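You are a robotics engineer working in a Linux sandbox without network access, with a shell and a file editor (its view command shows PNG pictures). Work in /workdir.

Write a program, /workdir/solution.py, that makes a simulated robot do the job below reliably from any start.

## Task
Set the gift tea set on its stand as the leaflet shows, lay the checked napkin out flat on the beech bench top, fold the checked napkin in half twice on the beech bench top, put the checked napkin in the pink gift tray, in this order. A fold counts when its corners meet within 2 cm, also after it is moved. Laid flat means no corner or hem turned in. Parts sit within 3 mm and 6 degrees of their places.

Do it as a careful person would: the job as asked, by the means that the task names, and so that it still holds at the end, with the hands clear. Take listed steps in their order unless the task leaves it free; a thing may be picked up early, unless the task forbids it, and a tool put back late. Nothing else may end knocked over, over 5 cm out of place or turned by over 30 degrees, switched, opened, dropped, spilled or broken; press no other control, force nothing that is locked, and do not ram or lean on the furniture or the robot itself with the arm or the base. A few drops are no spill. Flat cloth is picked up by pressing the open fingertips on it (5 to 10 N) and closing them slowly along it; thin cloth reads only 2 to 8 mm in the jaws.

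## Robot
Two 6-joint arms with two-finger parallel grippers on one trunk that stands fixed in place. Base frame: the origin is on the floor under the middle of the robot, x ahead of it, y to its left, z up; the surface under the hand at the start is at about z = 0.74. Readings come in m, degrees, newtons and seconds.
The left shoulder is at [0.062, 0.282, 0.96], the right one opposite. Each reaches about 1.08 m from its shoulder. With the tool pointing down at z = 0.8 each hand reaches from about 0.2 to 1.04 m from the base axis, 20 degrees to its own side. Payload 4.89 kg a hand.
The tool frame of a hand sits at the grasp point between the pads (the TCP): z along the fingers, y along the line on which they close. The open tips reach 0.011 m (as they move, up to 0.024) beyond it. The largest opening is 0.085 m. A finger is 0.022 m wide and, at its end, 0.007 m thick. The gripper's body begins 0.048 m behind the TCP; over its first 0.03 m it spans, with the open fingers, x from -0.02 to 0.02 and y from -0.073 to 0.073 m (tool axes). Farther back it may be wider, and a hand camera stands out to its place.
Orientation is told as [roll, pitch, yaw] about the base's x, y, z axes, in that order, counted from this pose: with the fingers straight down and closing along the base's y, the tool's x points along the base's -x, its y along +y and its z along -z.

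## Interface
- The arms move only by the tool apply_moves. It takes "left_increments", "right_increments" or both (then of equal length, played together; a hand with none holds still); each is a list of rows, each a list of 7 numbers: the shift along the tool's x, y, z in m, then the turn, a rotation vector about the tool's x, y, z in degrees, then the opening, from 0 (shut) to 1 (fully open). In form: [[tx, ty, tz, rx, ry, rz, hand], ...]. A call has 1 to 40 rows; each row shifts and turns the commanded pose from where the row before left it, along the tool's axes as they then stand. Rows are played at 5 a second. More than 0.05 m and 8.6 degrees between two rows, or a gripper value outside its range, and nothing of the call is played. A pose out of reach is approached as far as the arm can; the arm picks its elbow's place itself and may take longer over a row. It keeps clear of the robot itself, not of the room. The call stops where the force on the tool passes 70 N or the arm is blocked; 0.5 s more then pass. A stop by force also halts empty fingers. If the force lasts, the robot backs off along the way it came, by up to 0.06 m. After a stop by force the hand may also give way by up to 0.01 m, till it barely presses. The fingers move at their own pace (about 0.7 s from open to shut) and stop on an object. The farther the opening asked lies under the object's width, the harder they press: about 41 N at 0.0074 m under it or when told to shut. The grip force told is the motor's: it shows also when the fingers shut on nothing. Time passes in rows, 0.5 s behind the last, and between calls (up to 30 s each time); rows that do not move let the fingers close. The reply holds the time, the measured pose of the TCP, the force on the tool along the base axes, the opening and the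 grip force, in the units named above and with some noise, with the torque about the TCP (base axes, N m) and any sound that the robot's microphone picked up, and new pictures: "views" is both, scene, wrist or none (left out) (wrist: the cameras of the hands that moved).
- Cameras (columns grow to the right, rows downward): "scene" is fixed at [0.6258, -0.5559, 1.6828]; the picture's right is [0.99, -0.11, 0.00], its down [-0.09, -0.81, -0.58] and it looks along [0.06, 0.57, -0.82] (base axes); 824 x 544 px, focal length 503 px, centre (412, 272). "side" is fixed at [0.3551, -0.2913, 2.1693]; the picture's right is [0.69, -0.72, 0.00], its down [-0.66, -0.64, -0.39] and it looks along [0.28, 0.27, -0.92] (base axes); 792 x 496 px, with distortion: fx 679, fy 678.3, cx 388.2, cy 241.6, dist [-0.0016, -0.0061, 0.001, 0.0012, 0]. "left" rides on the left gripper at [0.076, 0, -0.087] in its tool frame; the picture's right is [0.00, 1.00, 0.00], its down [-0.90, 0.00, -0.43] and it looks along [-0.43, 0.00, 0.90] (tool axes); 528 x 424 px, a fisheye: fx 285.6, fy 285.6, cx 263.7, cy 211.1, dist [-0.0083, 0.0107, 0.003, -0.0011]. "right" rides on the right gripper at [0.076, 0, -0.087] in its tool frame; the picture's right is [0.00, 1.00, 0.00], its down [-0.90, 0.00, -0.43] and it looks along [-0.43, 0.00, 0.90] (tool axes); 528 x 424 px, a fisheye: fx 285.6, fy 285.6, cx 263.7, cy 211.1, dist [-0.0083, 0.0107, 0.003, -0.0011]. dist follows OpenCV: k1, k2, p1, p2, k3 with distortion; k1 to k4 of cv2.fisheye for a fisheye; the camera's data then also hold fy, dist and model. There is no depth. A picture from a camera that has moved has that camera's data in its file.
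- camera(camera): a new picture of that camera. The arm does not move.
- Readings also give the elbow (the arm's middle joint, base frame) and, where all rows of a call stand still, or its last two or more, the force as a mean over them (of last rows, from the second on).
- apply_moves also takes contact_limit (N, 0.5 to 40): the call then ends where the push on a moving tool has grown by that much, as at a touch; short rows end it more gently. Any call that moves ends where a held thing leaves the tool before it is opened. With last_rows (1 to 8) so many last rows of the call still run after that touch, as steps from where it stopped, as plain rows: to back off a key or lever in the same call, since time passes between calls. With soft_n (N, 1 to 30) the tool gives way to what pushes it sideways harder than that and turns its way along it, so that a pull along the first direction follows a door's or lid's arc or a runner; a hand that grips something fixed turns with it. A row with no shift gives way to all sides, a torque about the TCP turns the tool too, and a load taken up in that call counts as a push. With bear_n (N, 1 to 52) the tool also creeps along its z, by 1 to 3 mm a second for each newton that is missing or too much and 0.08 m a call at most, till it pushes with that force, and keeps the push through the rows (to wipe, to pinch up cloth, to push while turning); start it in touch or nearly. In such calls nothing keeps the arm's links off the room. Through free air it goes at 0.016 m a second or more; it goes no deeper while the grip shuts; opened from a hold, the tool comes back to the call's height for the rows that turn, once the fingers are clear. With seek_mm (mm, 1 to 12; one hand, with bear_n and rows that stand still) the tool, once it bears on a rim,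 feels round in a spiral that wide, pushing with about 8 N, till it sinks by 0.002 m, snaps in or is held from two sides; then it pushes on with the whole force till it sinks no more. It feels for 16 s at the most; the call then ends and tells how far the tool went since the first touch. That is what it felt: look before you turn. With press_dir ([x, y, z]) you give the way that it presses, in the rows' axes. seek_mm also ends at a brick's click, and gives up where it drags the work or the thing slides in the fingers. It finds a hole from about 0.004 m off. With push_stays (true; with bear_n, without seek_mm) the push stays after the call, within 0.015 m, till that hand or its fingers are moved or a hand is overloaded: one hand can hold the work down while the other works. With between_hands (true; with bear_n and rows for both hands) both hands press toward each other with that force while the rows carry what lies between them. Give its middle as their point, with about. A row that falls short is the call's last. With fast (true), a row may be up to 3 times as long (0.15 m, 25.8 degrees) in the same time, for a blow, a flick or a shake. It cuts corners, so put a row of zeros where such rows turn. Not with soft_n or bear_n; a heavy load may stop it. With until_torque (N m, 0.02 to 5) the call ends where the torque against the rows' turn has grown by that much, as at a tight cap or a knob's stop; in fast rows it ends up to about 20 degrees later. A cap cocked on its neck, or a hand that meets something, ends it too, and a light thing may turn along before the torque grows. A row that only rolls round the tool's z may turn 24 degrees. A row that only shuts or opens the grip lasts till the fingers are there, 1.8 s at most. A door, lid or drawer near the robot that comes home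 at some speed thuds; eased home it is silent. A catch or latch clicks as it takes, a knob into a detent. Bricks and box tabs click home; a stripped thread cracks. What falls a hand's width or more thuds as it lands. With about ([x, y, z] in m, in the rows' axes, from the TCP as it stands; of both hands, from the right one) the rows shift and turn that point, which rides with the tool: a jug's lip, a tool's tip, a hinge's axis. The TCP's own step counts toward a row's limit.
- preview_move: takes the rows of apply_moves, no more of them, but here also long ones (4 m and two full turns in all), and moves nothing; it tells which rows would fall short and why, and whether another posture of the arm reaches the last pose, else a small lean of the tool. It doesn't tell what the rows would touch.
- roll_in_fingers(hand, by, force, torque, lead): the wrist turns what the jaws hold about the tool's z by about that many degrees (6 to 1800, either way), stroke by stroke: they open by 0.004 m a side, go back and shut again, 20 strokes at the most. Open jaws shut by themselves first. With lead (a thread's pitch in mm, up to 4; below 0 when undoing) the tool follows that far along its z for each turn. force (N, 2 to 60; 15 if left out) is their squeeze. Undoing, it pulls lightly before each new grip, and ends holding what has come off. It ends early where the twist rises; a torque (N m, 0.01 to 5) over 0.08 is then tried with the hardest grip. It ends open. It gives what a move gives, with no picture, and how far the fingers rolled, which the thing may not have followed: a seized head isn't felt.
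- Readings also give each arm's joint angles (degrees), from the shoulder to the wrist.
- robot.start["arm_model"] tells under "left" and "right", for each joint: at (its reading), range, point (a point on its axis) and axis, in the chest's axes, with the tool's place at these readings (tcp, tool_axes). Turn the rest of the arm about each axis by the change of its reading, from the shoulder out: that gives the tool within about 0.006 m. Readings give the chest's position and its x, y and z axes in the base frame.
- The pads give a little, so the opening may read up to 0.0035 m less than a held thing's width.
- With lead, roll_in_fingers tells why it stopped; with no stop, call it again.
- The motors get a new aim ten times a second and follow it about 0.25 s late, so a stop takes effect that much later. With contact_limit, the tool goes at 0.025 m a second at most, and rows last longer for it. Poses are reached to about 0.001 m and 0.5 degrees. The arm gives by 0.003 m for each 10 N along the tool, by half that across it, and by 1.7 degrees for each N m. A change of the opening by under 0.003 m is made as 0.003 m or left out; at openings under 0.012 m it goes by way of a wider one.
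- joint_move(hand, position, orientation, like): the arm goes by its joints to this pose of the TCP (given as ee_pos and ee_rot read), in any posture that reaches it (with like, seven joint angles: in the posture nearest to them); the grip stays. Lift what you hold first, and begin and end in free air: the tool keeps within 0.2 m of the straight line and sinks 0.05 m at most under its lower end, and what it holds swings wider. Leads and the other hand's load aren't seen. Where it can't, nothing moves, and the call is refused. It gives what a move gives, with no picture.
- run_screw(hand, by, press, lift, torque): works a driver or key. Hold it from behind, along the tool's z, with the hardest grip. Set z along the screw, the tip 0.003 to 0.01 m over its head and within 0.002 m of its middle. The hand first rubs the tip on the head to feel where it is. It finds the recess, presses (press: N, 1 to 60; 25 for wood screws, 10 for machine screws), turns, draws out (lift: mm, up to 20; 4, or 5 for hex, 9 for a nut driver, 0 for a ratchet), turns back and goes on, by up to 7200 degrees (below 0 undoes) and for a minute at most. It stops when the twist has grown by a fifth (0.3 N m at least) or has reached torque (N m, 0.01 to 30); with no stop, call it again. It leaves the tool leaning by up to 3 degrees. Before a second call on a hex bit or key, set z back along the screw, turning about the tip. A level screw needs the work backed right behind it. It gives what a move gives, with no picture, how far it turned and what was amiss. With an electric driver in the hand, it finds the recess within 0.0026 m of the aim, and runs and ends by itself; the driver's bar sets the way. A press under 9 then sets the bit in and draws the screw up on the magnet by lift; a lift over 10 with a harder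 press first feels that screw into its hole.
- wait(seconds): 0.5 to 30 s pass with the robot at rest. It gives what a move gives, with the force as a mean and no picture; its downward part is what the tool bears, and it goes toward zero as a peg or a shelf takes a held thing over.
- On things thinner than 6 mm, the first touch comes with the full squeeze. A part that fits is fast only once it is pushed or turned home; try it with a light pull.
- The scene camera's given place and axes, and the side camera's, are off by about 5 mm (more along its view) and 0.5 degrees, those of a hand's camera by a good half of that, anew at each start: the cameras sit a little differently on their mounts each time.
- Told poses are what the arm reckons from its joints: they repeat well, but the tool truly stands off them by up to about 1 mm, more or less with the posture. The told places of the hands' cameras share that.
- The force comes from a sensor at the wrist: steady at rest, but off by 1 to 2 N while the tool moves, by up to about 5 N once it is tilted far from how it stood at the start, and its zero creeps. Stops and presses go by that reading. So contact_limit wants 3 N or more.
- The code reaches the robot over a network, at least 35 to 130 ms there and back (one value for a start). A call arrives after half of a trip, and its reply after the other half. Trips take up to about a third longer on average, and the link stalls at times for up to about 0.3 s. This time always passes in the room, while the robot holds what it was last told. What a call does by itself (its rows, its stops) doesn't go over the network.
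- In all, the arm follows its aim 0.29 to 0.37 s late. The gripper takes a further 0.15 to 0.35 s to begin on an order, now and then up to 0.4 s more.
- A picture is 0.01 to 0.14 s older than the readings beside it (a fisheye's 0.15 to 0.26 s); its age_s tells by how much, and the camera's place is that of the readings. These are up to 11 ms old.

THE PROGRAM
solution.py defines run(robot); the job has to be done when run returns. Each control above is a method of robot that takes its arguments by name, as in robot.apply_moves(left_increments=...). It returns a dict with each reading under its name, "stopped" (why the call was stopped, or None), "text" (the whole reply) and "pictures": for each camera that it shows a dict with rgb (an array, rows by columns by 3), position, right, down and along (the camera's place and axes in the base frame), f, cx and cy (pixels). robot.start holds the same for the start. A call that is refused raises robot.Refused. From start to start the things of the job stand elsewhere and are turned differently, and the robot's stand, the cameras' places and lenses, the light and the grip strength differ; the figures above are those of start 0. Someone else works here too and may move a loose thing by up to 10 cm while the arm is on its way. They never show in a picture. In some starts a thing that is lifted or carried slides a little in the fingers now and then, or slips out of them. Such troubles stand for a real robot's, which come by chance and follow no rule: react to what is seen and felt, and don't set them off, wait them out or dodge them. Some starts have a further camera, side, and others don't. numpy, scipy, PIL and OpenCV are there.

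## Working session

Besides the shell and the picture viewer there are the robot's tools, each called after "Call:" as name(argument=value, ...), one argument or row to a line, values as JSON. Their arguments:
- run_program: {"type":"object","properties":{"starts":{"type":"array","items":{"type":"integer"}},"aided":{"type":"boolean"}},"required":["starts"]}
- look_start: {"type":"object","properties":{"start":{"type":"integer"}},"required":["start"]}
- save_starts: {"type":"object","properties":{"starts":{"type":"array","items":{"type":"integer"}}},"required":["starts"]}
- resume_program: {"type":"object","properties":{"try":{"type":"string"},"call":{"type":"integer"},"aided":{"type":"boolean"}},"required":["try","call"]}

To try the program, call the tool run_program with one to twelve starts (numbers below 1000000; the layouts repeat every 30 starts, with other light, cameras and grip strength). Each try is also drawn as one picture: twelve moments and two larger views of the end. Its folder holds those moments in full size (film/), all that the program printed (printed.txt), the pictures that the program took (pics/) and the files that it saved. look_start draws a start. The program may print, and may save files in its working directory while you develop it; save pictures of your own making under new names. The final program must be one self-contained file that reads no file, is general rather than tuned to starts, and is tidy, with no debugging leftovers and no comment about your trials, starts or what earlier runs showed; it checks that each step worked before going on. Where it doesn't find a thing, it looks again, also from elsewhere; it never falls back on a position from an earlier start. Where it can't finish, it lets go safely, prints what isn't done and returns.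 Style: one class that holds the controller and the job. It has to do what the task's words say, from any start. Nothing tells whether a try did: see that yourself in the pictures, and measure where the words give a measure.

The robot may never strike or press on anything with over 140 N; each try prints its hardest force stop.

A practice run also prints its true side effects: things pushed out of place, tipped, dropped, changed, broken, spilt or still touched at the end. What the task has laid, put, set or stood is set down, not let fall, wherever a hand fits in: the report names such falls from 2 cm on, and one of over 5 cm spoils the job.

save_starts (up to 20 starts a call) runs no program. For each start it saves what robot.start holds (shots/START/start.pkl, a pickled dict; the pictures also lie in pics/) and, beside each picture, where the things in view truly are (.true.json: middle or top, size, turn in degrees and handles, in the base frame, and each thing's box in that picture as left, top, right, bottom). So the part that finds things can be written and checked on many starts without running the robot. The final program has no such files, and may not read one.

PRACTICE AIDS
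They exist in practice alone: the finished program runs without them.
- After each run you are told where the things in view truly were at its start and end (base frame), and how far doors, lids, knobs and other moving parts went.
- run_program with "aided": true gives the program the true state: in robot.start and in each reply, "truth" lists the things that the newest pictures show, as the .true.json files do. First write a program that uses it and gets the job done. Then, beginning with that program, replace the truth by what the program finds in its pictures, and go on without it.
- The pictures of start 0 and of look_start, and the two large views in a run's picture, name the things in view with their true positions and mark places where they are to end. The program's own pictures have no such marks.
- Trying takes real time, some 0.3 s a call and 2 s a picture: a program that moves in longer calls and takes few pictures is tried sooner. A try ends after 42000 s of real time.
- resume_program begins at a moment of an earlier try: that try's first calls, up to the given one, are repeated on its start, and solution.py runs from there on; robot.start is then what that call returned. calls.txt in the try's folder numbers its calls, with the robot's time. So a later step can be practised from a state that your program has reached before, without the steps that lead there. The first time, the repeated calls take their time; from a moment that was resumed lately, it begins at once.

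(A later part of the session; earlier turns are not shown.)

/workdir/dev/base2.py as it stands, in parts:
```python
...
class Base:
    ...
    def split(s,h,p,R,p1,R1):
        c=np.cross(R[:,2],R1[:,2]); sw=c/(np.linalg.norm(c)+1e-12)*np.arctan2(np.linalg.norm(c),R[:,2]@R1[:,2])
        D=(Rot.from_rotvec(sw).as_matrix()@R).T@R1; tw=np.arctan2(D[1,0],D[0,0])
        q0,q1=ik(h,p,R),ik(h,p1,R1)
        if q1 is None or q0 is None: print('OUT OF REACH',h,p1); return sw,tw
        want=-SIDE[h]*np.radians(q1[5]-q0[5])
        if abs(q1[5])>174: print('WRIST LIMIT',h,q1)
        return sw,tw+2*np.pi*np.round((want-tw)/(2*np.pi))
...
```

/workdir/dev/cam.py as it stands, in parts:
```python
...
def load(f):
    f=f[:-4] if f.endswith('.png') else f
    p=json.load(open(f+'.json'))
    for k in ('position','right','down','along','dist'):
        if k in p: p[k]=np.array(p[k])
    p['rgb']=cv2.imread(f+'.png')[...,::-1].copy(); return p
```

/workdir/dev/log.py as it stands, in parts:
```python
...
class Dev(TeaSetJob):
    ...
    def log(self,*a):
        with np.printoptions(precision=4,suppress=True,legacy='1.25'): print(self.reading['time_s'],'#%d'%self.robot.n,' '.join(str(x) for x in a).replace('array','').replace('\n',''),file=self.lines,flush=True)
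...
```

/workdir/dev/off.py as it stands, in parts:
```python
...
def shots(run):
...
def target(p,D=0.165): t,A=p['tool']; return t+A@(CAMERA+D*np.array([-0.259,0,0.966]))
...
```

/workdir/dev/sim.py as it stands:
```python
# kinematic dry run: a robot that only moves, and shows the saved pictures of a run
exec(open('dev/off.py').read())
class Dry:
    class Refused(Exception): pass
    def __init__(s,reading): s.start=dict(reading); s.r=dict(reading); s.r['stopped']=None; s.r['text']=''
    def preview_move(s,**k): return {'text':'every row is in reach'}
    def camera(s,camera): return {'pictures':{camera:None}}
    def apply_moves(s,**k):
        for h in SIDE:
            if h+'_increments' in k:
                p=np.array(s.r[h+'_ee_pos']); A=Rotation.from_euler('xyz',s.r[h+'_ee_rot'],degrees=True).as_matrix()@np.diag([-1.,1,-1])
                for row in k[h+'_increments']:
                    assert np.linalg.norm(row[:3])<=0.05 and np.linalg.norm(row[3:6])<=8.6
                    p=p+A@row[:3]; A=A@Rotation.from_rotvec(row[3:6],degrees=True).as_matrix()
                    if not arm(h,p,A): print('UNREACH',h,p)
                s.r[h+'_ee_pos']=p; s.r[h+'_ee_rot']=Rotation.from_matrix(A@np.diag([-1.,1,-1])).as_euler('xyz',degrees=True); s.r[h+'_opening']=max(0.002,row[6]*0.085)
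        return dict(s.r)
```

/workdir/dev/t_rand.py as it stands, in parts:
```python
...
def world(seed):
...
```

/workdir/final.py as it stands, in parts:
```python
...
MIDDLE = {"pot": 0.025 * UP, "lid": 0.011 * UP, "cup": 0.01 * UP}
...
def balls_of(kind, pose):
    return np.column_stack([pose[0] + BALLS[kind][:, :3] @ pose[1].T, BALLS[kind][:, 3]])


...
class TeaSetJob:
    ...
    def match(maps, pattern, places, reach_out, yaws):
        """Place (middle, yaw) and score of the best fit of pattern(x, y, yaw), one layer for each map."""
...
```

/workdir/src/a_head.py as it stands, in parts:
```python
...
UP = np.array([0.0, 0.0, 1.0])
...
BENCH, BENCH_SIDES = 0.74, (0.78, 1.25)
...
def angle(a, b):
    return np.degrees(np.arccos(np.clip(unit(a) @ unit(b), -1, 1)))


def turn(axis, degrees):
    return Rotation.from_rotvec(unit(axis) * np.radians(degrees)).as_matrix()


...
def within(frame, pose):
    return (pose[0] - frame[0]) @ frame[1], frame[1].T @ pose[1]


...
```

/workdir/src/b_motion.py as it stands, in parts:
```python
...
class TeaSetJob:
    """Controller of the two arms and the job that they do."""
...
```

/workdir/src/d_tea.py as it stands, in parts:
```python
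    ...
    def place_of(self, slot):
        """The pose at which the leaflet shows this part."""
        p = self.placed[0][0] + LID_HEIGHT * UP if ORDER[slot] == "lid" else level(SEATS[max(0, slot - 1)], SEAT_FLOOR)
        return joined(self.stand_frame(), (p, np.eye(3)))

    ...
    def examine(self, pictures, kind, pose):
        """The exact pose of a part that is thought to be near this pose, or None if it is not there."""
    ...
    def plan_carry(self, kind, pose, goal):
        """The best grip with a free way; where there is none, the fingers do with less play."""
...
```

```bash
cd /workdir && cat src/g_fold.py src/e_tray.py; cat /tmp/rand1.txt
```

```text
    # ------------------------------------------------------------------ folding the napkin

    def fold_arc(self, hand, start, a, b, end):
        """Poses that carry a pinched point in an arc from a to b."""
        arc = np.radians(np.linspace(0, 180, 9)[1:])
        points = [level(a + (b - a) * (1 - np.cos(t)) / 2, BENCH + 0.008 + 0.32 * np.linalg.norm(b - a) * np.sin(t)) for t in arc]
        return [self.touching(point, pose[1]) for point, pose in zip(points, between(hand, start, end, np.minimum(arc / 2.7, 1)))]

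    def landing_ways(self, hand, point, out, outer):
        """Costs and poses of a hand that leans out over the point with that finger (1 or -1) below."""
        ways = [(2 * (45 - lean) + abs(tilt), self.touching(point, turn(out, tilt) @ tool(outer * np.cross(UP, out), out, lean)))
                for lean in (45, 32, 20) for tilt in (0, 15, -15, 30, -30)]
        return [(cost, pose) for cost, pose in ways
                if all(reach(hand, *station[hand]) and self.clear(station) for station in [{hand: pose}, *self.release({hand: pose})])]

    def plan_fold(self, points):
        """Grips and stations that carry the first two corners over onto the opposite ones; or None.

        The parts in the fingers unroll onto these corners; the pinches draw the napkin a little toward themselves."""
        hands = ("left", "right") if points[0, 1] > points[1, 1] else ("right", "left")
        spots, targets = ([self.corner_of(points, i) for i in pair] for pair in ((0, 1), (3, 2)))
        held = [level(spot["tip"] + GATHER * spot["inward"], BENCH + 0.012) for spot in spots]
        landings = [level(target["tip"] + (GATHER - 0.004) * target["inward"] + 0.005 * unit(points[0] - points[3]), BENCH + 0.008)
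                    for target in targets]
        plans = []
        for fingers in itertools.product((1, -1), repeat=2):
            starts = [[(4 * angle(axes[:, 2], -UP), self.touching(point, axes)) for axes in self.pinch_ways(hand, spot, (0, 15, -15, 30, -30))
                       if finger * axes[:, 1] @ spot["inward"] > 0] for hand, spot, point, finger in zip(hands, spots, held, fingers)]
            ends = [self.landing_ways(hand, point, -target["inward"], finger)
                    for hand, target, point, finger in zip(hands, targets, landings, fingers)]
            starts, ends = (sorted(((a[0] + b[0], dict(zip(hands, (a[1], b[1])))) for a, b in itertools.product(*ways)),
                                   key=lambda pair: pair[0]) for ways in (starts, ends))
            starts = itertools.islice((pair for pair in starts if self.free(pair[1])), 6)
            ends = itertools.islice((pair for pair in ends if all(map(self.free, [pair[1], *self.release(pair[1])]))), 5)
            plans += [(a[0] + b[0], a[1], b[1]) for a, b in itertools.product(starts, ends)]
        for _, start, end in sorted(plans, key=lambda plan: plan[0]):
            arcs = [self.fold_arc(hand, start[hand], a, b, end[hand]) for hand, a, b in zip(hands, held, landings)]
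            stations = [start, *(dict(zip(hands, pair)) for pair in zip(*arcs))]
            way = [*stations, *self.release(end), stations[4]]
            if all(abs(turns(hand, start[hand], end[hand])[1]) < 150 for hand in SIDE) and self.carriable(way) and self.rehearse(way):
                self.log('plan',round(_),[(h,round(angle(start[h][1][:,2],-UP)),round(angle(end[h][1][:,2],-UP))) for h in hands])
                return {hand: (spot, start[hand][1]) for hand, spot in zip(hands, spots)}, stations
        return None

    def see_folded(self, sides, slacks, close=False):
        """The folded napkin's figure, the edge with the first fold first; its length and width must be about these."""
        shape = self.quadrangle(self.see_napkin())
        if shape:
            first = np.argmax((shape["points"] + np.roll(shape["points"], -1, 0)) @ self.spine)
            points = np.roll(shape["points"], -first, 0)
            shape = self.see_closely(points, (points[:2] + points[:1:-1]) / 2) if close else {key: np.roll(shape[key], -first, 0) for key in shape}
        self.log('folded',shape and (shape['sides'],shape['lack'],np.round(shape['bay'],4)))
        if not shape or (np.abs(shape["sides"].reshape(2, 2) - sides) > np.add(slacks, self.leniency)).any():
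            raise Trouble("the napkin's edges do not meet")
        return shape

    @staticmethod
    def right_first(shape):
        """Corners of the folded napkin in the order: right loose, right on the first fold, left on it, left loose."""
        points = shape["points"]
        return points[[2, 1, 0, 3] if points[1, 1] < points[0, 1] else [3, 0, 1, 2]]

    def fold_first(self):
        """Lays the napkin out and folds it in half, if possible toward the robot."""
        points = self.lay_out()
        self.log('flat',points); self.frame=None; self.nap('flat')
        for corners in sorted((np.roll(points, -edge, 0) for edge in range(4)), key=lambda c: (c[3] - c[0])[0])[::3]:
            plan = self.plan_fold(corners)
            if plan:
                break
        else:
            self.open_up(self.see_napkin(), 0)
            raise Trouble("the arms do not reach for the first fold")
        grips, stations = plan
        self.pinch(grips, exact=True)
        self.follow(stations, 0.02)
        self.let_go(stations[-1], stations[4])
        self.nap('released')
        self.napkin, self.spine = (corners.mean(0) + corners[2:].mean(0)) / 2, unit(corners[0] - corners[3])
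        self.settle_corners(self.see_folded((NAPKIN, NAPKIN / 2), 0.025), (2, 3))
        self.nap('settled')
        self.length = self.see_folded((NAPKIN, NAPKIN / 2 - 0.0025), (0.011, 0.006), close=True)["sides"][::2].mean()

    def shove(self, point, direction, goal, goal_direction):
        """Presses the open fingertips on the folded napkin and slides it along the bench with them."""
        ways = []
        for side, lean in itertools.product((1, -1), (0, 15, -15)):
            start, end = (self.touching(level(p, BENCH + 0.005), tool(side * d, d, lean), 1.0) for p, d in ((point, direction), (goal, goal_direction)))
            stations = [{"right": pose} for pose in (self.aloft(start, BENCH + 0.05), start, end, self.aloft(end, BENCH + 0.05))]
            if self.carriable(stations) and self.clear(stations[1], 1.0) and self.clear(stations[2], 1.0):
                ways.append((self.effort("right", start) + 10 * abs(lean), stations))
        if not ways:
            raise Trouble("the arm does not reach to slide the napkin")
        above, start, end, _ = (station["right"] for station in min(ways, key=lambda way: way[0])[1])
        self.travel({"right": above}, 1.0, BENCH + 0.05)
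        self.go("right", self.to(*start, rows=3))
        self.go("right", self.to(rows=8), self.to(*end), self.to(rows=2), step=0.012, degrees=2, bear_n=4)
        self.go("right", self.to(self.pose("right")[0] + 0.05 * UP, rows=4))

    def slide_to_edge(self, x, overhang):
        """Slides the folded napkin to that x, till its right end hangs over the bench's edge.

        Returns the point where that end is to be taken, the length beyond it, the way to the left end, and that end."""
        edge, length = self.right_edge - 0.011, self.length
        self.park("left")
        for attempt in range(4):
            points = self.right_first(self.see_folded((length - 0.025, NAPKIN / 2), (0.04, 0.02), close=attempt > 0 and length > 0.2))
            along = unit(points[2:].sum(0) - points[:2].sum(0))
            far_end = points[3] + 0.45 * (points[2] - points[3])
            on_bench = (far_end[1] - edge + 0.004) / along[1]
            self.log('depth',length-on_bench,length,along)
            self.frame=(points[3],unit(points[3]-points[0]),unit(points[2]-points[3])); self.nap('before' if length>0.2 else 'slid')
            missing = overhang - (length - on_bench)
            if abs(missing) < 0.005 and abs(far_end[0] - x) < 0.03 and along[1] > 0.99:
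                return level(far_end - on_bench * along, BENCH + 0.002), length - on_bench, along, far_end
            goal = np.array([x, edge + 0.065 - overhang - min(0.1 * missing, 0.005), BENCH])
            self.park("left")
            self.shove(points[2:].mean(0) - (length - 0.065) * along, along, goal, heading(90))
            self.napkin = goal + (length / 2 - 0.065) * heading(90)
        raise Trouble("the napkin could not be slid over the edge")

    @staticmethod
    def leaning(point, along, side, pitch, opening=0.0):
        """Station of the right hand with its lower fingertip at the point, leaning by pitch toward along."""
        axes = tool(side * np.cross(UP, along), along, pitch)
        return {"right": (point - tip_reach(opening) * axes[:, 2] + opening * JAWS / 2 * np.sign(axes[2, 1]) * axes[:, 1], axes)}

    def carry_from_edge(self, grip, along, path, pitches, back):
        """Takes the overhanging end by its faces, turns it over on the path (way along, height, share of the turn) and lets go."""
        for final, first, side in itertools.product(pitches, (-72, -62), (1, -1)):
            scoop = [self.leaning(grip - out * along + z * UP, along, side, first, opening) for out, z, opening in
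                     ((0.06, 0.1, 0.8), (0.06, -0.042, 0.8), (0, -0.042, 0.8), (0, -0.012, 0.8), (0, -0.002, 0.4), (0, 0, 0))]
            stations = [self.leaning(grip + way * along + z * UP, along, side, first + share * (final - first)) for way, z, share in path]
            leaving = self.release(stations[-1], back)
            if (self.carriable(scoop + stations + leaving) and all(self.clear(station, tray=False) for station in stations + leaving)
                    and self.rehearse(scoop + stations + leaving)):
                self.log('turning',first,final,side)
                break
        else:
            raise Trouble("the arm does not reach to carry the napkin from the edge")
        self.travel(scoop[0], 0.8)
        self.follow(scoop[1:3], 0.015)
        self.go("right", *(self.to(*station["right"], opening, 4) for station, opening in zip(scoop[3:], (0.8, 0.4, 0))), self.to(rows=3))
        self.log('edge grip',self.width('right'),self.force('right'))
        if not self.holding("right"):
            raise Trouble("the napkin's end was missed")
        self.follow(stations, 0.02); self.nap('arc')
        self.let_go(stations[-1], leaving[-1], back)

    def fold_second(self):
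        """Folds the right end of the once folded napkin onto the left one, and presses the loose corners down."""
        grip, depth, along, far_end = self.slide_to_edge(self.napkin[0], 0.017)
        chord = (far_end - grip) @ along - depth - 0.007
        path = [(chord * (1 - np.cos(t)) / 2, 0.011 * (1 - np.cos(t)) / 2 + 0.42 * chord * np.sin(t), np.interp(t, (0.3, 2.7), (0, 1)))
                for t in np.radians(np.linspace(0, 180, 13)[1:])]
        self.carry_from_edge(grip, along, path, (50, 40, 30), 0.045)
        self.nap('released2')
        self.napkin = far_end - NAPKIN / 4 * along
        self.settle(self.corner_of(self.right_first(self.see_folded(NAPKIN / 2, 0.03)), 3), 0.0, 0.0)
        self.nap('smoothed')
        self.length = self.see_folded(NAPKIN / 2, 0.012)["sides"][::2].mean()

    def put_in_tray(self):
        """Takes the napkin by its second fold at the bench's edge and turns it over into the tray, slid up behind it."""
        x = self.front + 0.1
        grip, _, along, far_end = self.slide_to_edge(x, 0.022)
        cloth = np.linspace(grip, far_end, 8)[:, None] + np.outer(np.linspace(-0.082, 0.082, 8), np.cross(UP, along))
        self.slide_tray((level(far_end + (TRAY[0] + 0.03) * along, BENCH), bearing_of(along) - 90), cloth.reshape(-1, 3))
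        grip, depth, along, _ = self.slide_to_edge(x, 0.022)
        if abs(np.cross(along, self.tray[0] - grip)[2]) > 0.018:
            raise Trouble("the tray does not stand behind the napkin")
        end = (self.tray[0] - grip) @ along + NAPKIN / 4 - depth
        path = [(0.01, 0.04, 0.1), (0.05, 0.08, 0.3), (0.12, 0.1, 0.55), (0.19, 0.095, 0.8), (0.25, 0.07, 1), (end - 0.015, 0.055, 1), (end, 0.016, 1)]
        self.carry_from_edge(grip, along, path, (43, 35, 25), 0.03)
        self.nap('loaded')
        self.check_tray()

    def check_tray(self):
        """Makes sure that the napkin lies within the tray's walls and is still folded."""
        self.napkin = self.tray[0]
        points = self.see_folded(NAPKIN / 2, 0.012)["points"]
        self.see_tray()
        self.log('in tray',(points - self.tray[0]) @ turn(UP, self.tray[1]))
        if np.abs((points - self.tray[0]) @ turn(UP, self.tray[1])).max() > TRAY[0]:
            raise Trouble("the napkin does not lie in the tray")

    # ------------------------------------------------------------------ the tray

    @staticmethod
    def touching(point, axes, opening=0.0):
        """Pose with the middle of the fingertips over the point and the lower fingertip at its height."""
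        tips = gripper_points(opening, 1)[:18] @ axes[2]
        return level(point - tip_reach(opening) * axes[:, 2], point[2] - tips.min()), axes

    def clear(self, poses, opening=0.2, tray=True):
        """Whether the grippers at these poses keep off the tea set, the board, the leaflet and the tray."""
        boxes = [(self.stand, (*STAND[:2], 0.085), 0.015), (self.board, BOARD, 0.005)] + [(self.tray, TRAY, 0.006)] * tray
        for p, axes in poses.values():
            points = p + gripper_points(opening, 0.02) @ axes.T
            if (self.leaflet_gap(points) < 0.01).any() or any(box_gap(points, *box[:2]).min() < box[2] for box in boxes):
                return False
        return True

    def see_tray(self):
        picture = self.look(["right"], self.tray[0], 0.36, (180, 135, 225, 90, 270), (10, 25, 40))
        found = (self.find_tray([picture]) if picture else None) or self.find_tray(self.overview())
        if found is None:
            raise Trouble("the tray was not found")
        self.tray = found[0], self.tray[1] + (found[1] - self.tray[1] + 45) % 90 - 45

    def tray_way(self, goal, cloth):
        """Places that take the tray to the goal, round these points of the cloth and round the leaflet."""
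        rim = TRAY[0] * np.array([heading(a) / np.abs(heading(a)).max() for a in range(0, 360, 9)])
        start, end = (np.array([*middle[:2], yaw]) for middle, yaw in (self.tray, goal))

        def places(a, b):
            return [(level(place, BENCH), place[2]) for place in np.linspace(a, b, 10)]

        def cost(a, b):
            gaps = np.array([(box_gap(cloth, place, TRAY).min(initial=1.0), self.leaflet_gap(place[0] + rim @ turn(UP, -place[1])).min())
                             for place in places(a, b)])
            return np.linalg.norm((b - a) * [1, 1, 0.001]) * (1 + np.mean((np.maximum(0, 0.025 - gaps) / [0.0005, 0.002]) ** 2))

        shifts = itertools.product(np.arange(-0.14, 0.13, 0.02), np.arange(-0.08, 0.09, 0.02), (0, -15, 15, -30, 30))
        via = min(((start + end) / 2 + shift for shift in shifts), key=lambda via: cost(start, via) + cost(via, end))
        return places(start, via)[::3] + places(via, end)[3::3]

    def slide_tray(self, goal, cloth, walls=(180, 90, 270, 0)):
        """Takes the tray by one of these walls and slides it past the cloth to the goal; notes where it stood when first taken."""
        for _ in range(5):
            self.see_tray()
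            if np.linalg.norm(self.tray[0] - goal[0]) < 0.012 and abs(goal[1] - self.tray[1]) < 6:
                return
            places = self.tray_way(goal, cloth)
            for wall, side in itertools.product(walls, (-90, 90)):
                poses = [self.touching(middle + (TRAY[0] - 0.003) * heading(yaw + wall) + 0.011 * UP, tool(heading(yaw + wall + side)))
                         for middle, yaw in places]
                stations = [{"right": pose} for pose in (self.aloft(poses[0], BENCH + 0.05), *poses)]
                if self.carriable(stations) and all(self.clear(station, 0.4, tray=False) for station in stations) and self.rehearse(stations):
                    self.log('tray way',wall,side,places[::3])
                    break
            else:
                raise Trouble("the tray is out of reach")
            self.travel(stations[0], 0.32)
            if not self.go("right", self.to(*poses[0]), step=0.005, contact_limit=4):
                self.go("right", self.to(opening=0.1, rows=4), self.to(opening=0.02), self.to(rows=3))
                self.log('tray grip',self.width('right'),self.reading['right_gripper_force'])
                if self.reading["right_gripper_force"] > 3:
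                    self.tray_home, self.tray = self.tray_home or self.tray, goal
                    with contextlib.suppress(Trouble):
                        self.go("right", *(self.to(*pose) for pose in poses[1:]), step=0.015, degrees=4)
                self.go("right", self.to(opening=0.25), self.to(rows=3))
            self.go("right", self.to(self.pose("right")[0] + 0.04 * UP), step=0.02)
        raise Trouble("the tray could not be moved to its place")

    def carriable(self, stations):
        """Whether the way is free and the tools roll the short way round on it."""
        return self.passable([stations[0], *stations]) and all(
            abs(turns(hand, a[hand], b[hand])[1]) < 175 for a, b in zip(stations, stations[1:]) for hand in b)
30 (3,12) ok p0> l58>0> c0> c0> c0> c38> 14s
31 (14,2) ok p0> l0> c43> c44> c43> c0> 11s
32 (0,4) ok p95>0> l0> c44> c0> c0> c0> 12s
33 (11,17) ok p0> l0> c0> c0> c50> c0> 9s
```

```bash
cd /workdir && pkill -f t_rand; cat dev/off.py; cat dev/log.py; cat dev/m7.py dev/m12.py; for s in 63 64; do echo == $s; grep -nE "plan|TROUBLE|examine lid" runs/074_start$s/log.txt | cut -c1-260 | head -40; done
```

```text
import pickle,sys,glob,json
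src=''.join(open(f).read() for f in sorted(glob.glob('/workdir/src/[a-y]_*.py')))
exec(compile(src,'all','exec'))
class Fake:
    def __init__(s,start): s.start=start
def job(i): return TeaSetJob(Fake(pickle.load(open(f'/workdir/shots/{i}/start.pkl','rb'))))
def save(name,ims,cols):
    ims=[np.clip(i,0,255).astype(np.uint8) if i.ndim==3 else np.dstack([np.clip(i,0,255).astype(np.uint8)]*3) for i in ims]
    h=max(i.shape[0] for i in ims); w=max(i.shape[1] for i in ims); W=np.zeros((h*((len(ims)+cols-1)//cols),w*cols,3),np.uint8)
    for k,i in enumerate(ims): W[k//cols*h:k//cols*h+i.shape[0],k%cols*w:k%cols*w+i.shape[1]]=i
    cv2.imwrite('/workdir/v/'+name+'.png',W[...,::-1])
def shots(run):
    S=pickle.load(open(f'/workdir/runs/{run}/shots.pkl','rb')); j=TeaSetJob(Fake(S[0]['reading'])); out=[]
    for s in S:
        j.reading=s['reading']; j.mount[s['hand']]=s['mount'] if not isinstance(s['mount'],tuple) else j.mount[s['hand']]; j.balance[s['hand']]=s.get('balance',np.ones(3,np.float32)); raw={**s['raw'],'rgb':cv2.imdecode(s['raw']['rgb'],1)}
        p=j.develop(s['hand'],raw); p.update(tag=s['tag'],truth=s['truth'],by=s.get('by'),reading=s['reading']); p['told']=np.array(raw['position']); out.append(p)
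        if len(out)==4 and isinstance(s['mount'],tuple):
            for h in SIDE:
                if [q for q in out if q['hand']==h]: j.calibrate([q for q in out if q['hand']==h])
    return j,out
R21=['021_start%d'%i for i in (0,3,4,7,8,11,19,24,25,22)]
def target(p,D=0.165): t,A=p['tool']; return t+A@(CAMERA+D*np.array([-0.259,0,0.966]))
def crop(p,c,r=50,s=2):
    u,v=project(p,np.array(c,float)); return cv2.resize(cv2.getRectSubPix(p['rgb'],(2*r,2*r),(float(u),float(v))),None,fx=s,fy=s,interpolation=cv2.INTER_CUBIC)


import pickle, time, traceback, base64, sys
class Proxy:
    def __init__(s,robot,job): s.r=robot; s.j=job; s.n=0; s.start=robot.start; s.Refused=robot.Refused; s.states={}
    def __getattr__(s,name):
        f=getattr(s.r,name)
        def call(**k):
            s.states[s.n]=pickle.dumps({a:v for a,v in s.j.__dict__.items() if a not in('robot','reading','shots','truth','seen_truth','lines')})
            r=f(**k); s.n+=1; return r
        return call
class Dev(TeaSetJob):
    def __init__(self, robot):
        super().__init__(Proxy(robot,self)); self.shots=[]; self.tag=''; self.truth={}; self.note(robot.start); self.lines=open('log.txt','w')
        if STATE:
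            n,st=pickle.loads(base64.b64decode(STATE)); self.__dict__.update(st); self.robot.n=n
            if 'left_ee_pos' not in self.reading: self.reading=robot.wait(seconds=0.5); self.robot.n+=1
            self.opening={h:float(min(1,self.width(h)/JAWS)) if self.width(h)>0.004 else 0.0 for h in SIDE}
    def note(self,r):
        T={}
        for t in r.get('truth') or []: T.setdefault(t['name'],[]).append(t)
        for k,v in T.items():
            if k!='gift teacup' or len(v)>=len(self.truth.get(k,[])): self.truth[k]=v
        self.seen_truth=T
    def log(self,*a):
        with np.printoptions(precision=4,suppress=True,legacy='1.25'): print(self.reading['time_s'],'#%d'%self.robot.n,' '.join(str(x) for x in a).replace('array','').replace('\n',''),file=self.lines,flush=True)
    def shoot(self,hand):
        r=self.robot.camera(camera=hand); self.note(r); raw=dict(r['pictures'][hand])
        self.shots.append(dict(hand=hand,raw={**raw,'rgb':cv2.imencode('.png',raw['rgb'])[1]},tag=self.tag,truth=self.seen_truth,mount=self.mount[hand],balance=self.balance[hand],call=self.robot.n,reading={k:v for k,v in self.reading.items() if k not in('pictures','truth','text','arm_model')}))
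        f=sys._getframe(1); names=[]
        while f and len(names)<4: names.append(f.f_code.co_name); f=f.f_back
        self.shots[-1]['by']=names
        nap=self.seen_truth.get('checked napkin')
        self.log('shot',len(self.shots)-1,hand,'/'.join(names[:3]),([[round(1000*o[0]),round(1000*o[1]),round(1000*o[2]-740)] for o in nap[0]['own_corners']],nap[0]['lies_open']) if nap and self.tag=='cloth' else '')
        return self.develop(hand,raw)
    def told(self,kind,pose):
        c=pose[0]+pose[1]@{'pot':[0.0041,0,0.0235],'lid':[0,0,0.013],'cup':[0.0017,0,0.0115]}[kind]
        out='at %s tilt %.1f yaw %.1f'%((1000*c).round(1),angle(pose[1][:,2],UP),bearing_of(pose[1][:,0]))
        T=self.seen_truth.get({'pot':'gift teapot','lid':'coiled teapot lid','cup':'gift teacup'}[kind])
        if T:
            t=min(T,key=lambda t:np.linalg.norm(t['centre']-c)); out+=' ERR %s true tilt %d yaw %d'%((1000*(c-t['centre'])).round(1),t['tilt'],t['yaw'])
        return out
    def nap(self,label):
        self.note(self.robot.camera(camera='scene')); nap=self.seen_truth.get('checked napkin')
        if nap:
            C=np.array(nap[0]['own_corners']); D=sorted(round(1000*np.linalg.norm(a-b)) for a,b in itertools.combinations(C,2))
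            self.log('NAP',label,[[round(1000*o[0]),round(1000*o[1]),round(1000*o[2]-740)] for o in C],D,nap[0]['lies_open'])
            if getattr(self,'frame',None):
                o,u,v=self.frame; o=C.mean(0) if label in('pinched','drawn','loaded','end') else o
                self.log('REL',label,' '.join('%d,%d,%d'%(1000*(c-o)@u,1000*(c-o)@v,1000*c[2]-740) for c in C),'max',max([d for d in D if d<100] or [0]),'top',round(1000*nap[0]['top_z']-740))
    def finish(self):
        self.robot.states[self.robot.n]=pickle.dumps({a:v for a,v in self.__dict__.items() if a not in('robot','reading','shots','truth','seen_truth','lines')})
        pickle.dump(self.shots,open('shots.pkl','wb')); pickle.dump(self.robot.states,open('states.pkl','wb'))
def run(robot):
    j=Dev(robot)
    try: main(j)
    except Exception as e: print(repr(e)[:200]); j.log(traceback.format_exc())
    j.finish()
def main(j):
    if not STATE: return j.run()
    j.tag='cloth'; j.leniency=0; j.length=getattr(j,'length',None) or 0.1485
    for s in globals().get('VARIANT',{}).get('steps',['pack_napkin','return_tray']): getattr(j,s)()
    j.nap('end')
def main(j):
    j.survey(); j.tag='cloth'
    j.succeeds(j.pack_napkin,'napkin'); j.succeeds(j.return_tray,'tray'); j.nap('end'); j.park(*SIDE)
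TIME_LIMIT=1500
== 63
13:56.7 #19 plan pot 0.6 play 0.012 width 0.036 direct True tilts 0 0 rest 0 grip [0.    0.    0.044] [0. 1. 0.] end [0.4587 0.2937 0.75  ]
18:82.1 #25 TROUBLE Trouble('a move was stopped: stopped in row 38 (left hand): the held thing left the tool; the commanded pose is now the measured one')
31:143.4 #46 plan pot 0.6 play 0.012 width 0.036 direct True tilts 0 0 rest 0 grip [0.    0.    0.044] [0. 1. 0.] end [0.4592 0.2937 0.75  ]
48:193.7 #72 examine lid [0.03, 0.05, 0.06] at [669.3 166.7 753.7] tilt 56.4 yaw 35.1 ERR [-0.7 -0.3  1.7] true tilt 55 yaw -143
50:193.7 #72 plan lid 16.9 play 0.006 width 0.023 direct False tilts 23 35 rest 15 grip [-0.0136  0.0136  0.0203] [ 0.7071  0.7071 -0.    ] end [0.438  0.093  0.7417]
62:232.5 #92 examine lid [0.03, 0.03, 0.03] at [430.6  94.9 754.2] tilt 0.3 yaw 6.6 ERR [-0.4 -0.1  1.2] true tilt 0 yaw -149
64:232.5 #92 plan lid 4.4 play 0.012 width 0.023 direct True tilts 0 0 rest 0 grip [0.     0.     0.0311] [-0. -1.  0.] end [0.4586 0.2939 0.7867]
69:253.5 #98 TROUBLE Trouble('a move was stopped: stopped in row 16 (left hand): the held thing left the tool; the commanded pose is now the measured one')
80:316.6 #119 examine lid [0.02, 0.03, 0.02] at [333.7 142.1 753.4] tilt 53.5 yaw 8.7 ERR [-0.3  0.1  0.4] true tilt 54 yaw 114
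82:316.6 #119 plan lid 7.8 play 0.012 width 0.023 direct True tilts 44 10 rest 0 grip [ 0.0075 -0.002   0.0301] [-0.2588 -0.9659 -0.    ] end [0.4585 0.2938 0.7867]
94:365.4 #140 examine lid [0.05, 0.05, 0.05] at [458.8 294.3 800. ] tilt 0.7 yaw -99.5 ERR [-0.2  0.3  0. ] true tilt 0 yaw 20
101:374.6 #146 plan cup 0.6 play 0.012 width 0.022 direct True tilts 0 0 rest 0 grip [0.     0.     0.0369] [0. 1. 0.] end [0.4157 0.3746 0.75  ]
120:425.7 #172 plan cup 0.8 play 0.012 width 0.022 direct True tilts 0 0 rest 0 grip [0.     0.     0.0369] [0. 1. 0.] end [0.4073 0.3273 0.75  ]
139:474.4 #198 plan cup 3.8 play 0.012 width 0.022 direct True tilts 20 20 rest 0 grip [-0.0059 -0.0034  0.0397] [-0.5    0.866 -0.   ] end [0.3992 0.2799 0.75  ]
153:513.6 #218 plan cup 0.8 play 0.012 width 0.022 direct True tilts 10 10 rest 0 grip [ 0.0028 -0.      0.0367] [0. 1. 0.] end [0.3995 0.2795 0.75  ]
172:562.3 #244 plan cup 0.6 play 0.012 width 0.022 direct True tilts 0 0 rest 0 grip [0.     0.     0.0369] [0. 1. 0.] end [0.3913 0.2322 0.75  ]
191:610.1 #270 examine lid [0.05, 0.05, 0.06] at [458.4 294.3 800. ] tilt 0.7 yaw -108.2 ERR [-0.6  0.3 -0. ] true tilt 0 yaw 20
304:1173.4 #533 plan 45 [('right', 0, 52), ('left', 0, 47)]
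398:1452.3 #666 examine lid [0.08, 0.08, 0.05] at [458.6 294.2 799.9] tilt 1.6 yaw -96.1 ERR [-0.4  0.2 -0.1] true tilt 0 yaw 20
== 64
13:57.3 #19 plan pot 0.6 play 0.012 width 0.036 direct True tilts 0 0 rest 0 grip [0.    0.    0.044] [0. 1. 0.] end [0.4629 0.2406 0.75  ]
30:109.1 #45 examine lid [0.02, 0.01, 0.02] at [775.7 316.4 748.3] tilt 121.4 yaw 80.3 ERR [-0.3  0.4  0.3] true tilt 121 yaw 115
32:109.1 #45 plan lid 14.1 play 0.012 width 0.023 direct False tilts 32 35 rest 55 grip [0.0051 0.0192 0.0093] [ 0.9659 -0.2588  0.    ] end [0.486  0.461  0.7455]
44:151.8 #65 examine lid [0.03, 0.03, 0.03] at [480.3 461.4 752.6] tilt 54.8 yaw -103.8 ERR [0.3 0.4 0.6] true tilt 54 yaw -134
46:151.8 #65 plan lid 8.1 play 0.012 width 0.023 direct False tilts 15 40 rest 0 grip [0.     0.0097 0.0271] [-1.  0.  0.] end [0.486  0.461  0.7401]
58:188.7 #85 examine lid [0.03, 0.02, 0.03] at [487.2 461.2 752.4] tilt 1.3 yaw -87.8 ERR [ 0.2  0.2 -0.6] true tilt 0 yaw -135
60:188.7 #85 plan lid 4.4 play 0.012 width 0.023 direct True tilts 0 0 rest 0 grip [0.     0.     0.0311] [0. 1. 0.] end [0.4631 0.2408 0.7867]
72:229.6 #105 examine lid [0.08, 0.07, 0.08] at [463.1 241.1 799.7] tilt 0.2 yaw 120.4 ERR [ 0.1  0.1 -0.3] true tilt 0 yaw 71
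79:238.7 #111 plan cup 0.6 play 0.012 width 0.022 direct True tilts 0 0 rest 0 grip [0.     0.     0.0369] [0. 1. 0.] end [0.5468 0.2034 0.75  ]
98:288.3 #137 plan cup 17.3 play 0.012 width 0.022 direct False tilts 28 45 rest 35 grip [-0.0108  0.0187  0.0248] [ 0.866  0.5   -0.   ] end [0.486  0.461  0.7475]
112:327.3 #157 plan cup 0.6 play 0.012 width 0.022 direct True tilts 0 0 rest 0 grip [0.     0.     0.0369] [0. 1. 0.] end [0.5246 0.2456 0.75  ]
131:377.0 #183 plan cup 16.2 play 0.012 width 0.022 direct False tilts 37 55 rest 15 grip [-0.0103  0.0178  0.0285] [-0.866 -0.5   -0.   ] end [0.486  0.481  0.7433]
145:418.3 #203 plan cup 0.8 play 0.012 width 0.022 direct True tilts 10 10 rest 0 grip [ 0.0028 -0.      0.0367] [0. 1. 0.] end [0.5018 0.2881 0.75  ]
164:467.2 #229 plan cup 1.8 play 0.012 width 0.022 direct True tilts 28 20 rest 0 grip [-0.0054  0.      0.036 ] [-0. -1.  0.] end [0.4789 0.3303 0.75  ]
183:516.2 #255 examine lid [0.1, 0.02, 0.11] at [463.1 241.1 799.4] tilt 1.0 yaw 125.9 ERR [ 0.1  0.1 -0.6] true tilt 0 yaw 71
296:961.4 #475 TROUBLE Trouble('the left hand fell short of its place')
435:1602.4 #777 plan 30 [('right', 0, 45), ('left', 0, 52)]
521:1847.7 #896 examine lid [0.05, 0.04, 0.04] at [463.  241.1 799.4] tilt 0.9 yaw 111.8 ERR [-0.   0.1 -0.6] true tilt 0 yaw 71
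```

```bash
cd /workdir && grep -n -B3 "move was stopped\|fell short" runs/074_start{61,63,64,71,79,89}/log.txt | cut -c1-330 | sed 's/runs\/074_start//; s/\/log.txt//' | head -70
```

```text
61-124-360.3 #171 glimpse False 0.06 [-0.2306  0.0283 -0.1184] [0. 0. 0.] at [758.8 142.  764.8] tilt 0.0 yaw -67.3 ERR [ 0.8 -0.   0.8] true tilt 0 yaw -68
61-125-364.7 #173 feel False 0.2 [ 0.4 -0.5  0.8]
61-126-367.2 #174 gripped 0.0205 20.3 [ 0.2 -0.3  0.7]
61:127:371.3 #175 TROUBLE Trouble('a move was stopped: stopped in row 18 (left hand): the held thing left the tool; the commanded pose is now the measured one')
--
61-185-535.2 #249 offset left [ 0.0005 -0.0009  0.    ]
61-186-545.8 #252 pinched {'left': 0.0025}
61-187-566.1 #267 gap 0.27 [0.2  0.1  0.6  0.7  0.35 1.   1.55] (90, 30, 45, 45, 0.0) {'left': 1.0, 'right': -1.0}
61:188:571.2 #269 TROUBLE Trouble('a move was stopped: stopped in row 10 (right hand): the held thing left the tool; the commanded pose is now the measured one')
--
63-15-66.7 #21 glimpse False 0.11 [-0.0221 -0.2348 -0.0134] [0. 0. 0.] at [569.  257.4 776.3] tilt 0.0 yaw 142.9 ERR [ 1.  -0.6 -0.7] true tilt 0 yaw 143
63-16-71.3 #23 feel False 0.3 [-0.2 -0.1  0.4]
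63-17-73.9 #24 gripped 0.0353 20.7 [-0.3  0.   0.5]
63:18:82.1 #25 TROUBLE Trouble('a move was stopped: stopped in row 38 (left hand): the held thing left the tool; the commanded pose is now the measured one')
--
63-66-242.1 #94 glimpse False 0.02 [0.3293 0.0236 0.1795] [0. 0. 0.] at [430.9  94.9 753. ] tilt 0.0 yaw 6.6 ERR [-0.1 -0.1 -0. ] true tilt 0 yaw -149
63-67-246.8 #96 feel False 0.0 [ 0.4 -0.2  0.4]
63-68-249.7 #97 gripped 0.0223 20.8 [0.4 0.3 0.2]
63:69:253.5 #98 TROUBLE Trouble('a move was stopped: stopped in row 16 (left hand): the held thing left the tool; the commanded pose is now the measured one')
--
64-293-948.5 #471 shot 122 right pinch/spread_by_pair/open_up ([[723, 90, 1], [724, -191, 16], [447, -197, 10], [444, 81, 5]], 0.98)
64-294-948.5 #471 offset right [-0.0027  0.0024  0.    ]
64-295-958.9 #474 pinched {'left': 0.0017, 'right': 0.0024}
64:296:961.4 #475 TROUBLE Trouble('the left hand fell short of its place')
--
71-127-369.3 #177 shot 56 left carry/set_part/set_tea 
71-128-369.3 #177 glimpse True 0.07 [-0.0329 -0.7709 -0.0134] [-0.1457  1.7886 -0.2545] at [579.6 396.6 779.8] tilt 1.5 yaw 88.6 ERR [0.6 0.6 0.8] true tilt 0 yaw 89
71-129-369.3 #177 stand (0.9920634920634921, 252) (([0.5465, 0.324 , 0.74  ]), 88.66955119868108) [{'name': 'tea set stand', 'centre': [0.547, 0.324, 0.747], 'size': [0.2, 0.116, 0.014], 'yaw': 89.0, 'tilt': 0, 'foot_top_z': [0.74, 0.754]}]
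71:130:370.7 #178 TROUBLE Trouble('a move was stopped: stopped in row 2 (left hand): the held thing left the tool; the commanded pose is now the measured one')
--
79-99-311.7 #141 glimpse False 0.11 [-0.8367  0.2149 -0.3154] [0. 0. 0.] at [364.7 341.8 756.3] tilt 93.7 yaw -101.1 ERR [ 1.7 -0.2  0.3] true tilt 93 yaw -101
79-100-316.4 #143 feel False 0.4 [1.5 0.5 0.2]
79-101-319.4 #144 gripped 0.0373 19.3 [1.7 0.  0.4]
79:102:321.1 #145 TROUBLE Trouble('a move was stopped: stopped in row 6 (left hand): the held thing left the tool; the commanded pose is now the measured one')
--
89-162-501.5 #238 offset left [0.0004 0.0004 0.    ]
89-163-501.5 #239 shot 68 right pinch/spread_by_pair/open_up ([[464, 115, 2], [450, -174, 1], [741, -181, 2], [717, 86, 1]], 0.93)
89-164-501.5 #239 offset right [-0.0002  0.0002  0.    ]
89:165:511.8 #242 TROUBLE Trouble('a move was stopped: stopped in row 2 (left hand): the held thing left the tool; the commanded pose is now the measured one')
```

```bash
cd /workdir && cat > dev/t_ex.py <<'E'
# replay every plan_carry of a run's start with the exact pose: t_ex.py RUN_startN [kind]
exec(open('dev/sim.py').read())
import re,time
np.set_printoptions(precision=3,suppress=True,linewidth=200,legacy='1.25')
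TeaSetJob.told=lambda s,*a:''
TeaSetJob.log=lambda s,*a: print('   ',*a) if a[0]=='plan' else None
for run in sys.argv[2:]:
    S=pickle.load(open(f'runs/{run}/shots.pkl','rb')); _,P=shots(run); ST=pickle.load(open(f'runs/{run}/states.pkl','rb'))
    for l in open(f'runs/{run}/log.txt'):
        m=re.match(r'\S+ #(\d+) plan (%s) '%sys.argv[1],l)
        if not m: continue
        call,kind=int(m[1]),m[2]; print(run,l[:110].strip())
        pics=[p for p,s in zip(P,S) if s['call']<=call][-3:]
        j=TeaSetJob(Dry(pics[-1]['reading'])); j.__dict__.update(pickle.loads(ST[call-1]))
        c=target(pics[0],0.18); pose=j.examine(pics,kind,(c-MIDDLE[kind],np.eye(3))); slot=min(set(range(6))-set(j.placed))
        try: j.plan_carry(kind,pose,j.place_of(slot))
        except Trouble as t: print('   ',t)
E
export OMP_NUM_THREADS=1; (python3 dev/t_ex.py lid 074_start63 > /tmp/a.txt & python3 dev/t_ex.py lid 074_start64 > /tmp/b.txt; wait); cat /tmp/a.txt /tmp/b.txt; ls runs | grep -E "start(27|57|87)$"
```

```text
074_start63 193.7 #72 plan lid 16.9 play 0.006 width 0.023 direct False tilts 23 35 rest 15 grip [-0.0136  0.0136  0.0203]
    plan lid 15.4 play 0.006 width 0.023 direct False tilts 22 42 rest 8 grip [-0.012  0.012  0.023] [ 0.707  0.707 -0.   ] end [0.458 0.093 0.741]
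074_start63 232.5 #92 plan lid 4.4 play 0.012 width 0.023 direct True tilts 0 0 rest 0 grip [0.     0.     0.0311] [-0. -1
    plan lid 4.4 play 0.012 width 0.023 direct True tilts 0 0 rest 0 grip [0.    0.    0.031] [-0. -1.  0.] end [0.459 0.294 0.787]
074_start63 316.6 #119 plan lid 7.8 play 0.012 width 0.023 direct True tilts 44 10 rest 0 grip [ 0.0075 -0.002   0.0301] [
    plan lid 8.0 play 0.012 width 0.023 direct False tilts 24 30 rest 0 grip [0.003 0.01  0.026] [-0.966  0.259  0.   ] end [0.458 0.093 0.74 ]
074_start64 109.1 #45 plan lid 14.1 play 0.012 width 0.023 direct False tilts 32 35 rest 55 grip [0.0051 0.0192 0.0093] [
    plan lid 14.4 play 0.012 width 0.023 direct False tilts 32 35 rest 55 grip [-0.005  0.019  0.009] [ 0.966  0.259 -0.   ] end [0.526 0.581 0.746]
074_start64 151.8 #65 plan lid 8.1 play 0.012 width 0.023 direct False tilts 15 40 rest 0 grip [0.     0.0097 0.0271] [-1.
    plan lid 8.4 play 0.012 width 0.023 direct True tilts 15 40 rest 0 grip [ 0.008 -0.004  0.031] [-0.5   -0.866 -0.   ] end [0.463 0.241 0.787]
074_start64 188.7 #85 plan lid 4.4 play 0.012 width 0.023 direct True tilts 0 0 rest 0 grip [0.     0.     0.0311] [0. 1.
    plan lid 4.4 play 0.012 width 0.023 direct True tilts 1 0 rest 0 grip [0.    0.    0.031] [0. 1. 0.] end [0.463 0.241 0.787]
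044_start27
053_start27
068_start27
073_start57
```

```bash
cd /workdir && cat > dev/t_s.py <<'E'
exec(open('dev/t_rand.py').read().split("if __name__")[0])
for seed in map(int,sys.argv[1:]):
    j,a,b=world(seed); print(seed,'stand',j.stand,'board',j.board,'front',j.front)
    for kind,pose in j.loose:
        q,A=within((j.board[0],turn(UP,j.board[1])),pose); B=balls_of(kind,pose)
        print('  ',kind,pose[0],'in board',q,'tilt',round(angle(pose[1][:,2],UP)),'low',round(1000*((B[:,2]-B[:,3]).min()-BENCH),1))
E
OMP_NUM_THREADS=1 python3 dev/t_s.py 3 4 27; grep -E "plan (lid|pot)|TROUBLE|examine lid" runs/044_start27/log.txt | head -8 | cut -c1-200; ls runs | sed 's/_start.*//' | uniq -c | awk '{printf "%s:%s ",$2,$1}'; for d in runs/0[1-4]*; do grep -q "plan lid" $d/log.txt 2>/dev/null && echo -n "$(basename $d) "; done
```

```text
3 stand (array([0.437, 0.298, 0.74 ]), 261.0) board (array([0.62 , 0.294, 0.74 ]), 90.0) front 0.33800000000000013
   cup [0.679 0.24  0.753] in board [-0.054 -0.059  0.013] tilt 0 low 13.0
   cup [0.586 0.325 0.753] in board [0.031 0.034 0.013] tilt 0 low 13.0
   cup [0.586 0.383 0.753] in board [0.089 0.034 0.013] tilt 0 low 13.0
   cup [0.557 0.174 0.748] in board [-0.12   0.063  0.008] tilt 38 low 0.0
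   lid [0.66  0.175 0.746] in board [-0.119 -0.04   0.006] tilt 59 low 0.0
   pot [0.572 0.255 0.753] in board [-0.039  0.048  0.013] tilt 0 low 13.0
4 stand (array([0.485, 0.25 , 0.74 ]), 120.0) board (array([0.668, 0.344, 0.74 ]), 90.0) front 0.3860000000000002
   cup [0.618 0.269 0.753] in board [-0.075  0.05   0.013] tilt 0 low 13.0
   cup [0.593 0.476 0.757] in board [0.132 0.075 0.017] tilt 108 low 0.0
   cup [0.755 0.237 0.762] in board [-0.107 -0.087  0.022] tilt 107 low 0.0
   cup [0.705 0.465 0.749] in board [ 0.121 -0.037  0.009] tilt 44 low 0.0
   lid [0.769 0.313 0.765] in board [-0.031 -0.101  0.025] tilt 163 low 0.0
   pot [0.676 0.379 0.753] in board [ 0.035 -0.008  0.013] tilt 0 low 13.0
27 stand (array([0.407, 0.178, 0.74 ]), 270.0) board (array([0.57 , 0.244, 0.74 ]), 90.0) front 0.2900000000000001
   cup [0.533 0.147 0.753] in board [-0.097  0.037  0.013] tilt 0 low 13.0
   cup [0.565 0.239 0.753] in board [-0.005  0.005  0.013] tilt 0 low 13.0
   cup [0.494 0.215 0.749] in board [-0.029  0.076  0.009] tilt 41 low 0.0
   cup [0.645 0.205 0.75 ] in board [-0.039 -0.075  0.01 ] tilt 47 low 0.0
   lid [0.602 0.192 0.74 ] in board [-0.052 -0.032  0.   ] tilt 0 low 0.0
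   pot [0.628 0.311 0.753] in board [ 0.067 -0.058  0.013] tilt 0 low 13.0
57.2 #19 plan pot 0.6 play 0.012 width 0.036 direct True tilts 0 0 rest 0 grip [0.    0.    0.044] [0. 1. 0.] end [0.4325 0.1787 0.75  ]
111.5 #45 examine lid [0.03, 0.03, 0.05] at [602.  193.3 759.5] tilt 0.8 yaw -6.6 ERR [0.  0.3 0.5] true tilt 0 yaw -90
111.5 #45 plan lid 5.3 play 0.012 width 0.023 direct True tilts 0 0 rest 0 grip [0.     0.     0.0311] [0. 1. 0.] end [0.433  0.1788 0.7869]
149.4 #65 examine lid [0.1, 0.05, 0.11] at [433.5 177.9 799.4] tilt 0.3 yaw -84.0 ERR [ 0.5 -0.1 -0.6] true tilt 0 yaw -172
264.8 #125 TROUBLE the cup has moved
413.6 #198 examine lid [0.05, 0.07, 0.06] at [433.2 177.8 799.5] tilt 0.8 yaw -83.0 ERR [ 0.2 -0.2 -0.5] true tilt 0 yaw -172
004:1 005:1 006:1 007:2 008:2 009:1 010:1 011:1 012:4 013:1 014:1 015:1 016:1 017:1 018:1 019:1 020:1 021:10 022:6 023:1 024:1 025:1 026:4 027:6 028:8 029:1 030:1 031:1 032:1 033:1 034:1 035:1 036:1 037:1 038:1 039:8 040:1 041:4 042:10 043:10 044:9 045:12 046:12 047:1 048:1 049:1 050:1 051:1 052:12 053:10 054:1 055:1 056:1 057:1 058:1 059:1 060:1 061:12 062:1 063:1 064:1 065:1 066:1 067:12 068:12 069:1 070:1 071:1 072:1 073:12 074:12 041_start4 042_start0 042_start11 042_start15 042_start19 042_start20 042_start24 042_start25 042_start3 042_start7 042_start8 043_start1 043_start10 043_start12 043_start13 043_start14 043_start16 043_start2 043_start5 043_start6 043_start9 044_start17 044_start18 044_start21 044_start22 044_start23 044_start26 044_start27 044_start28 044_start29 
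```

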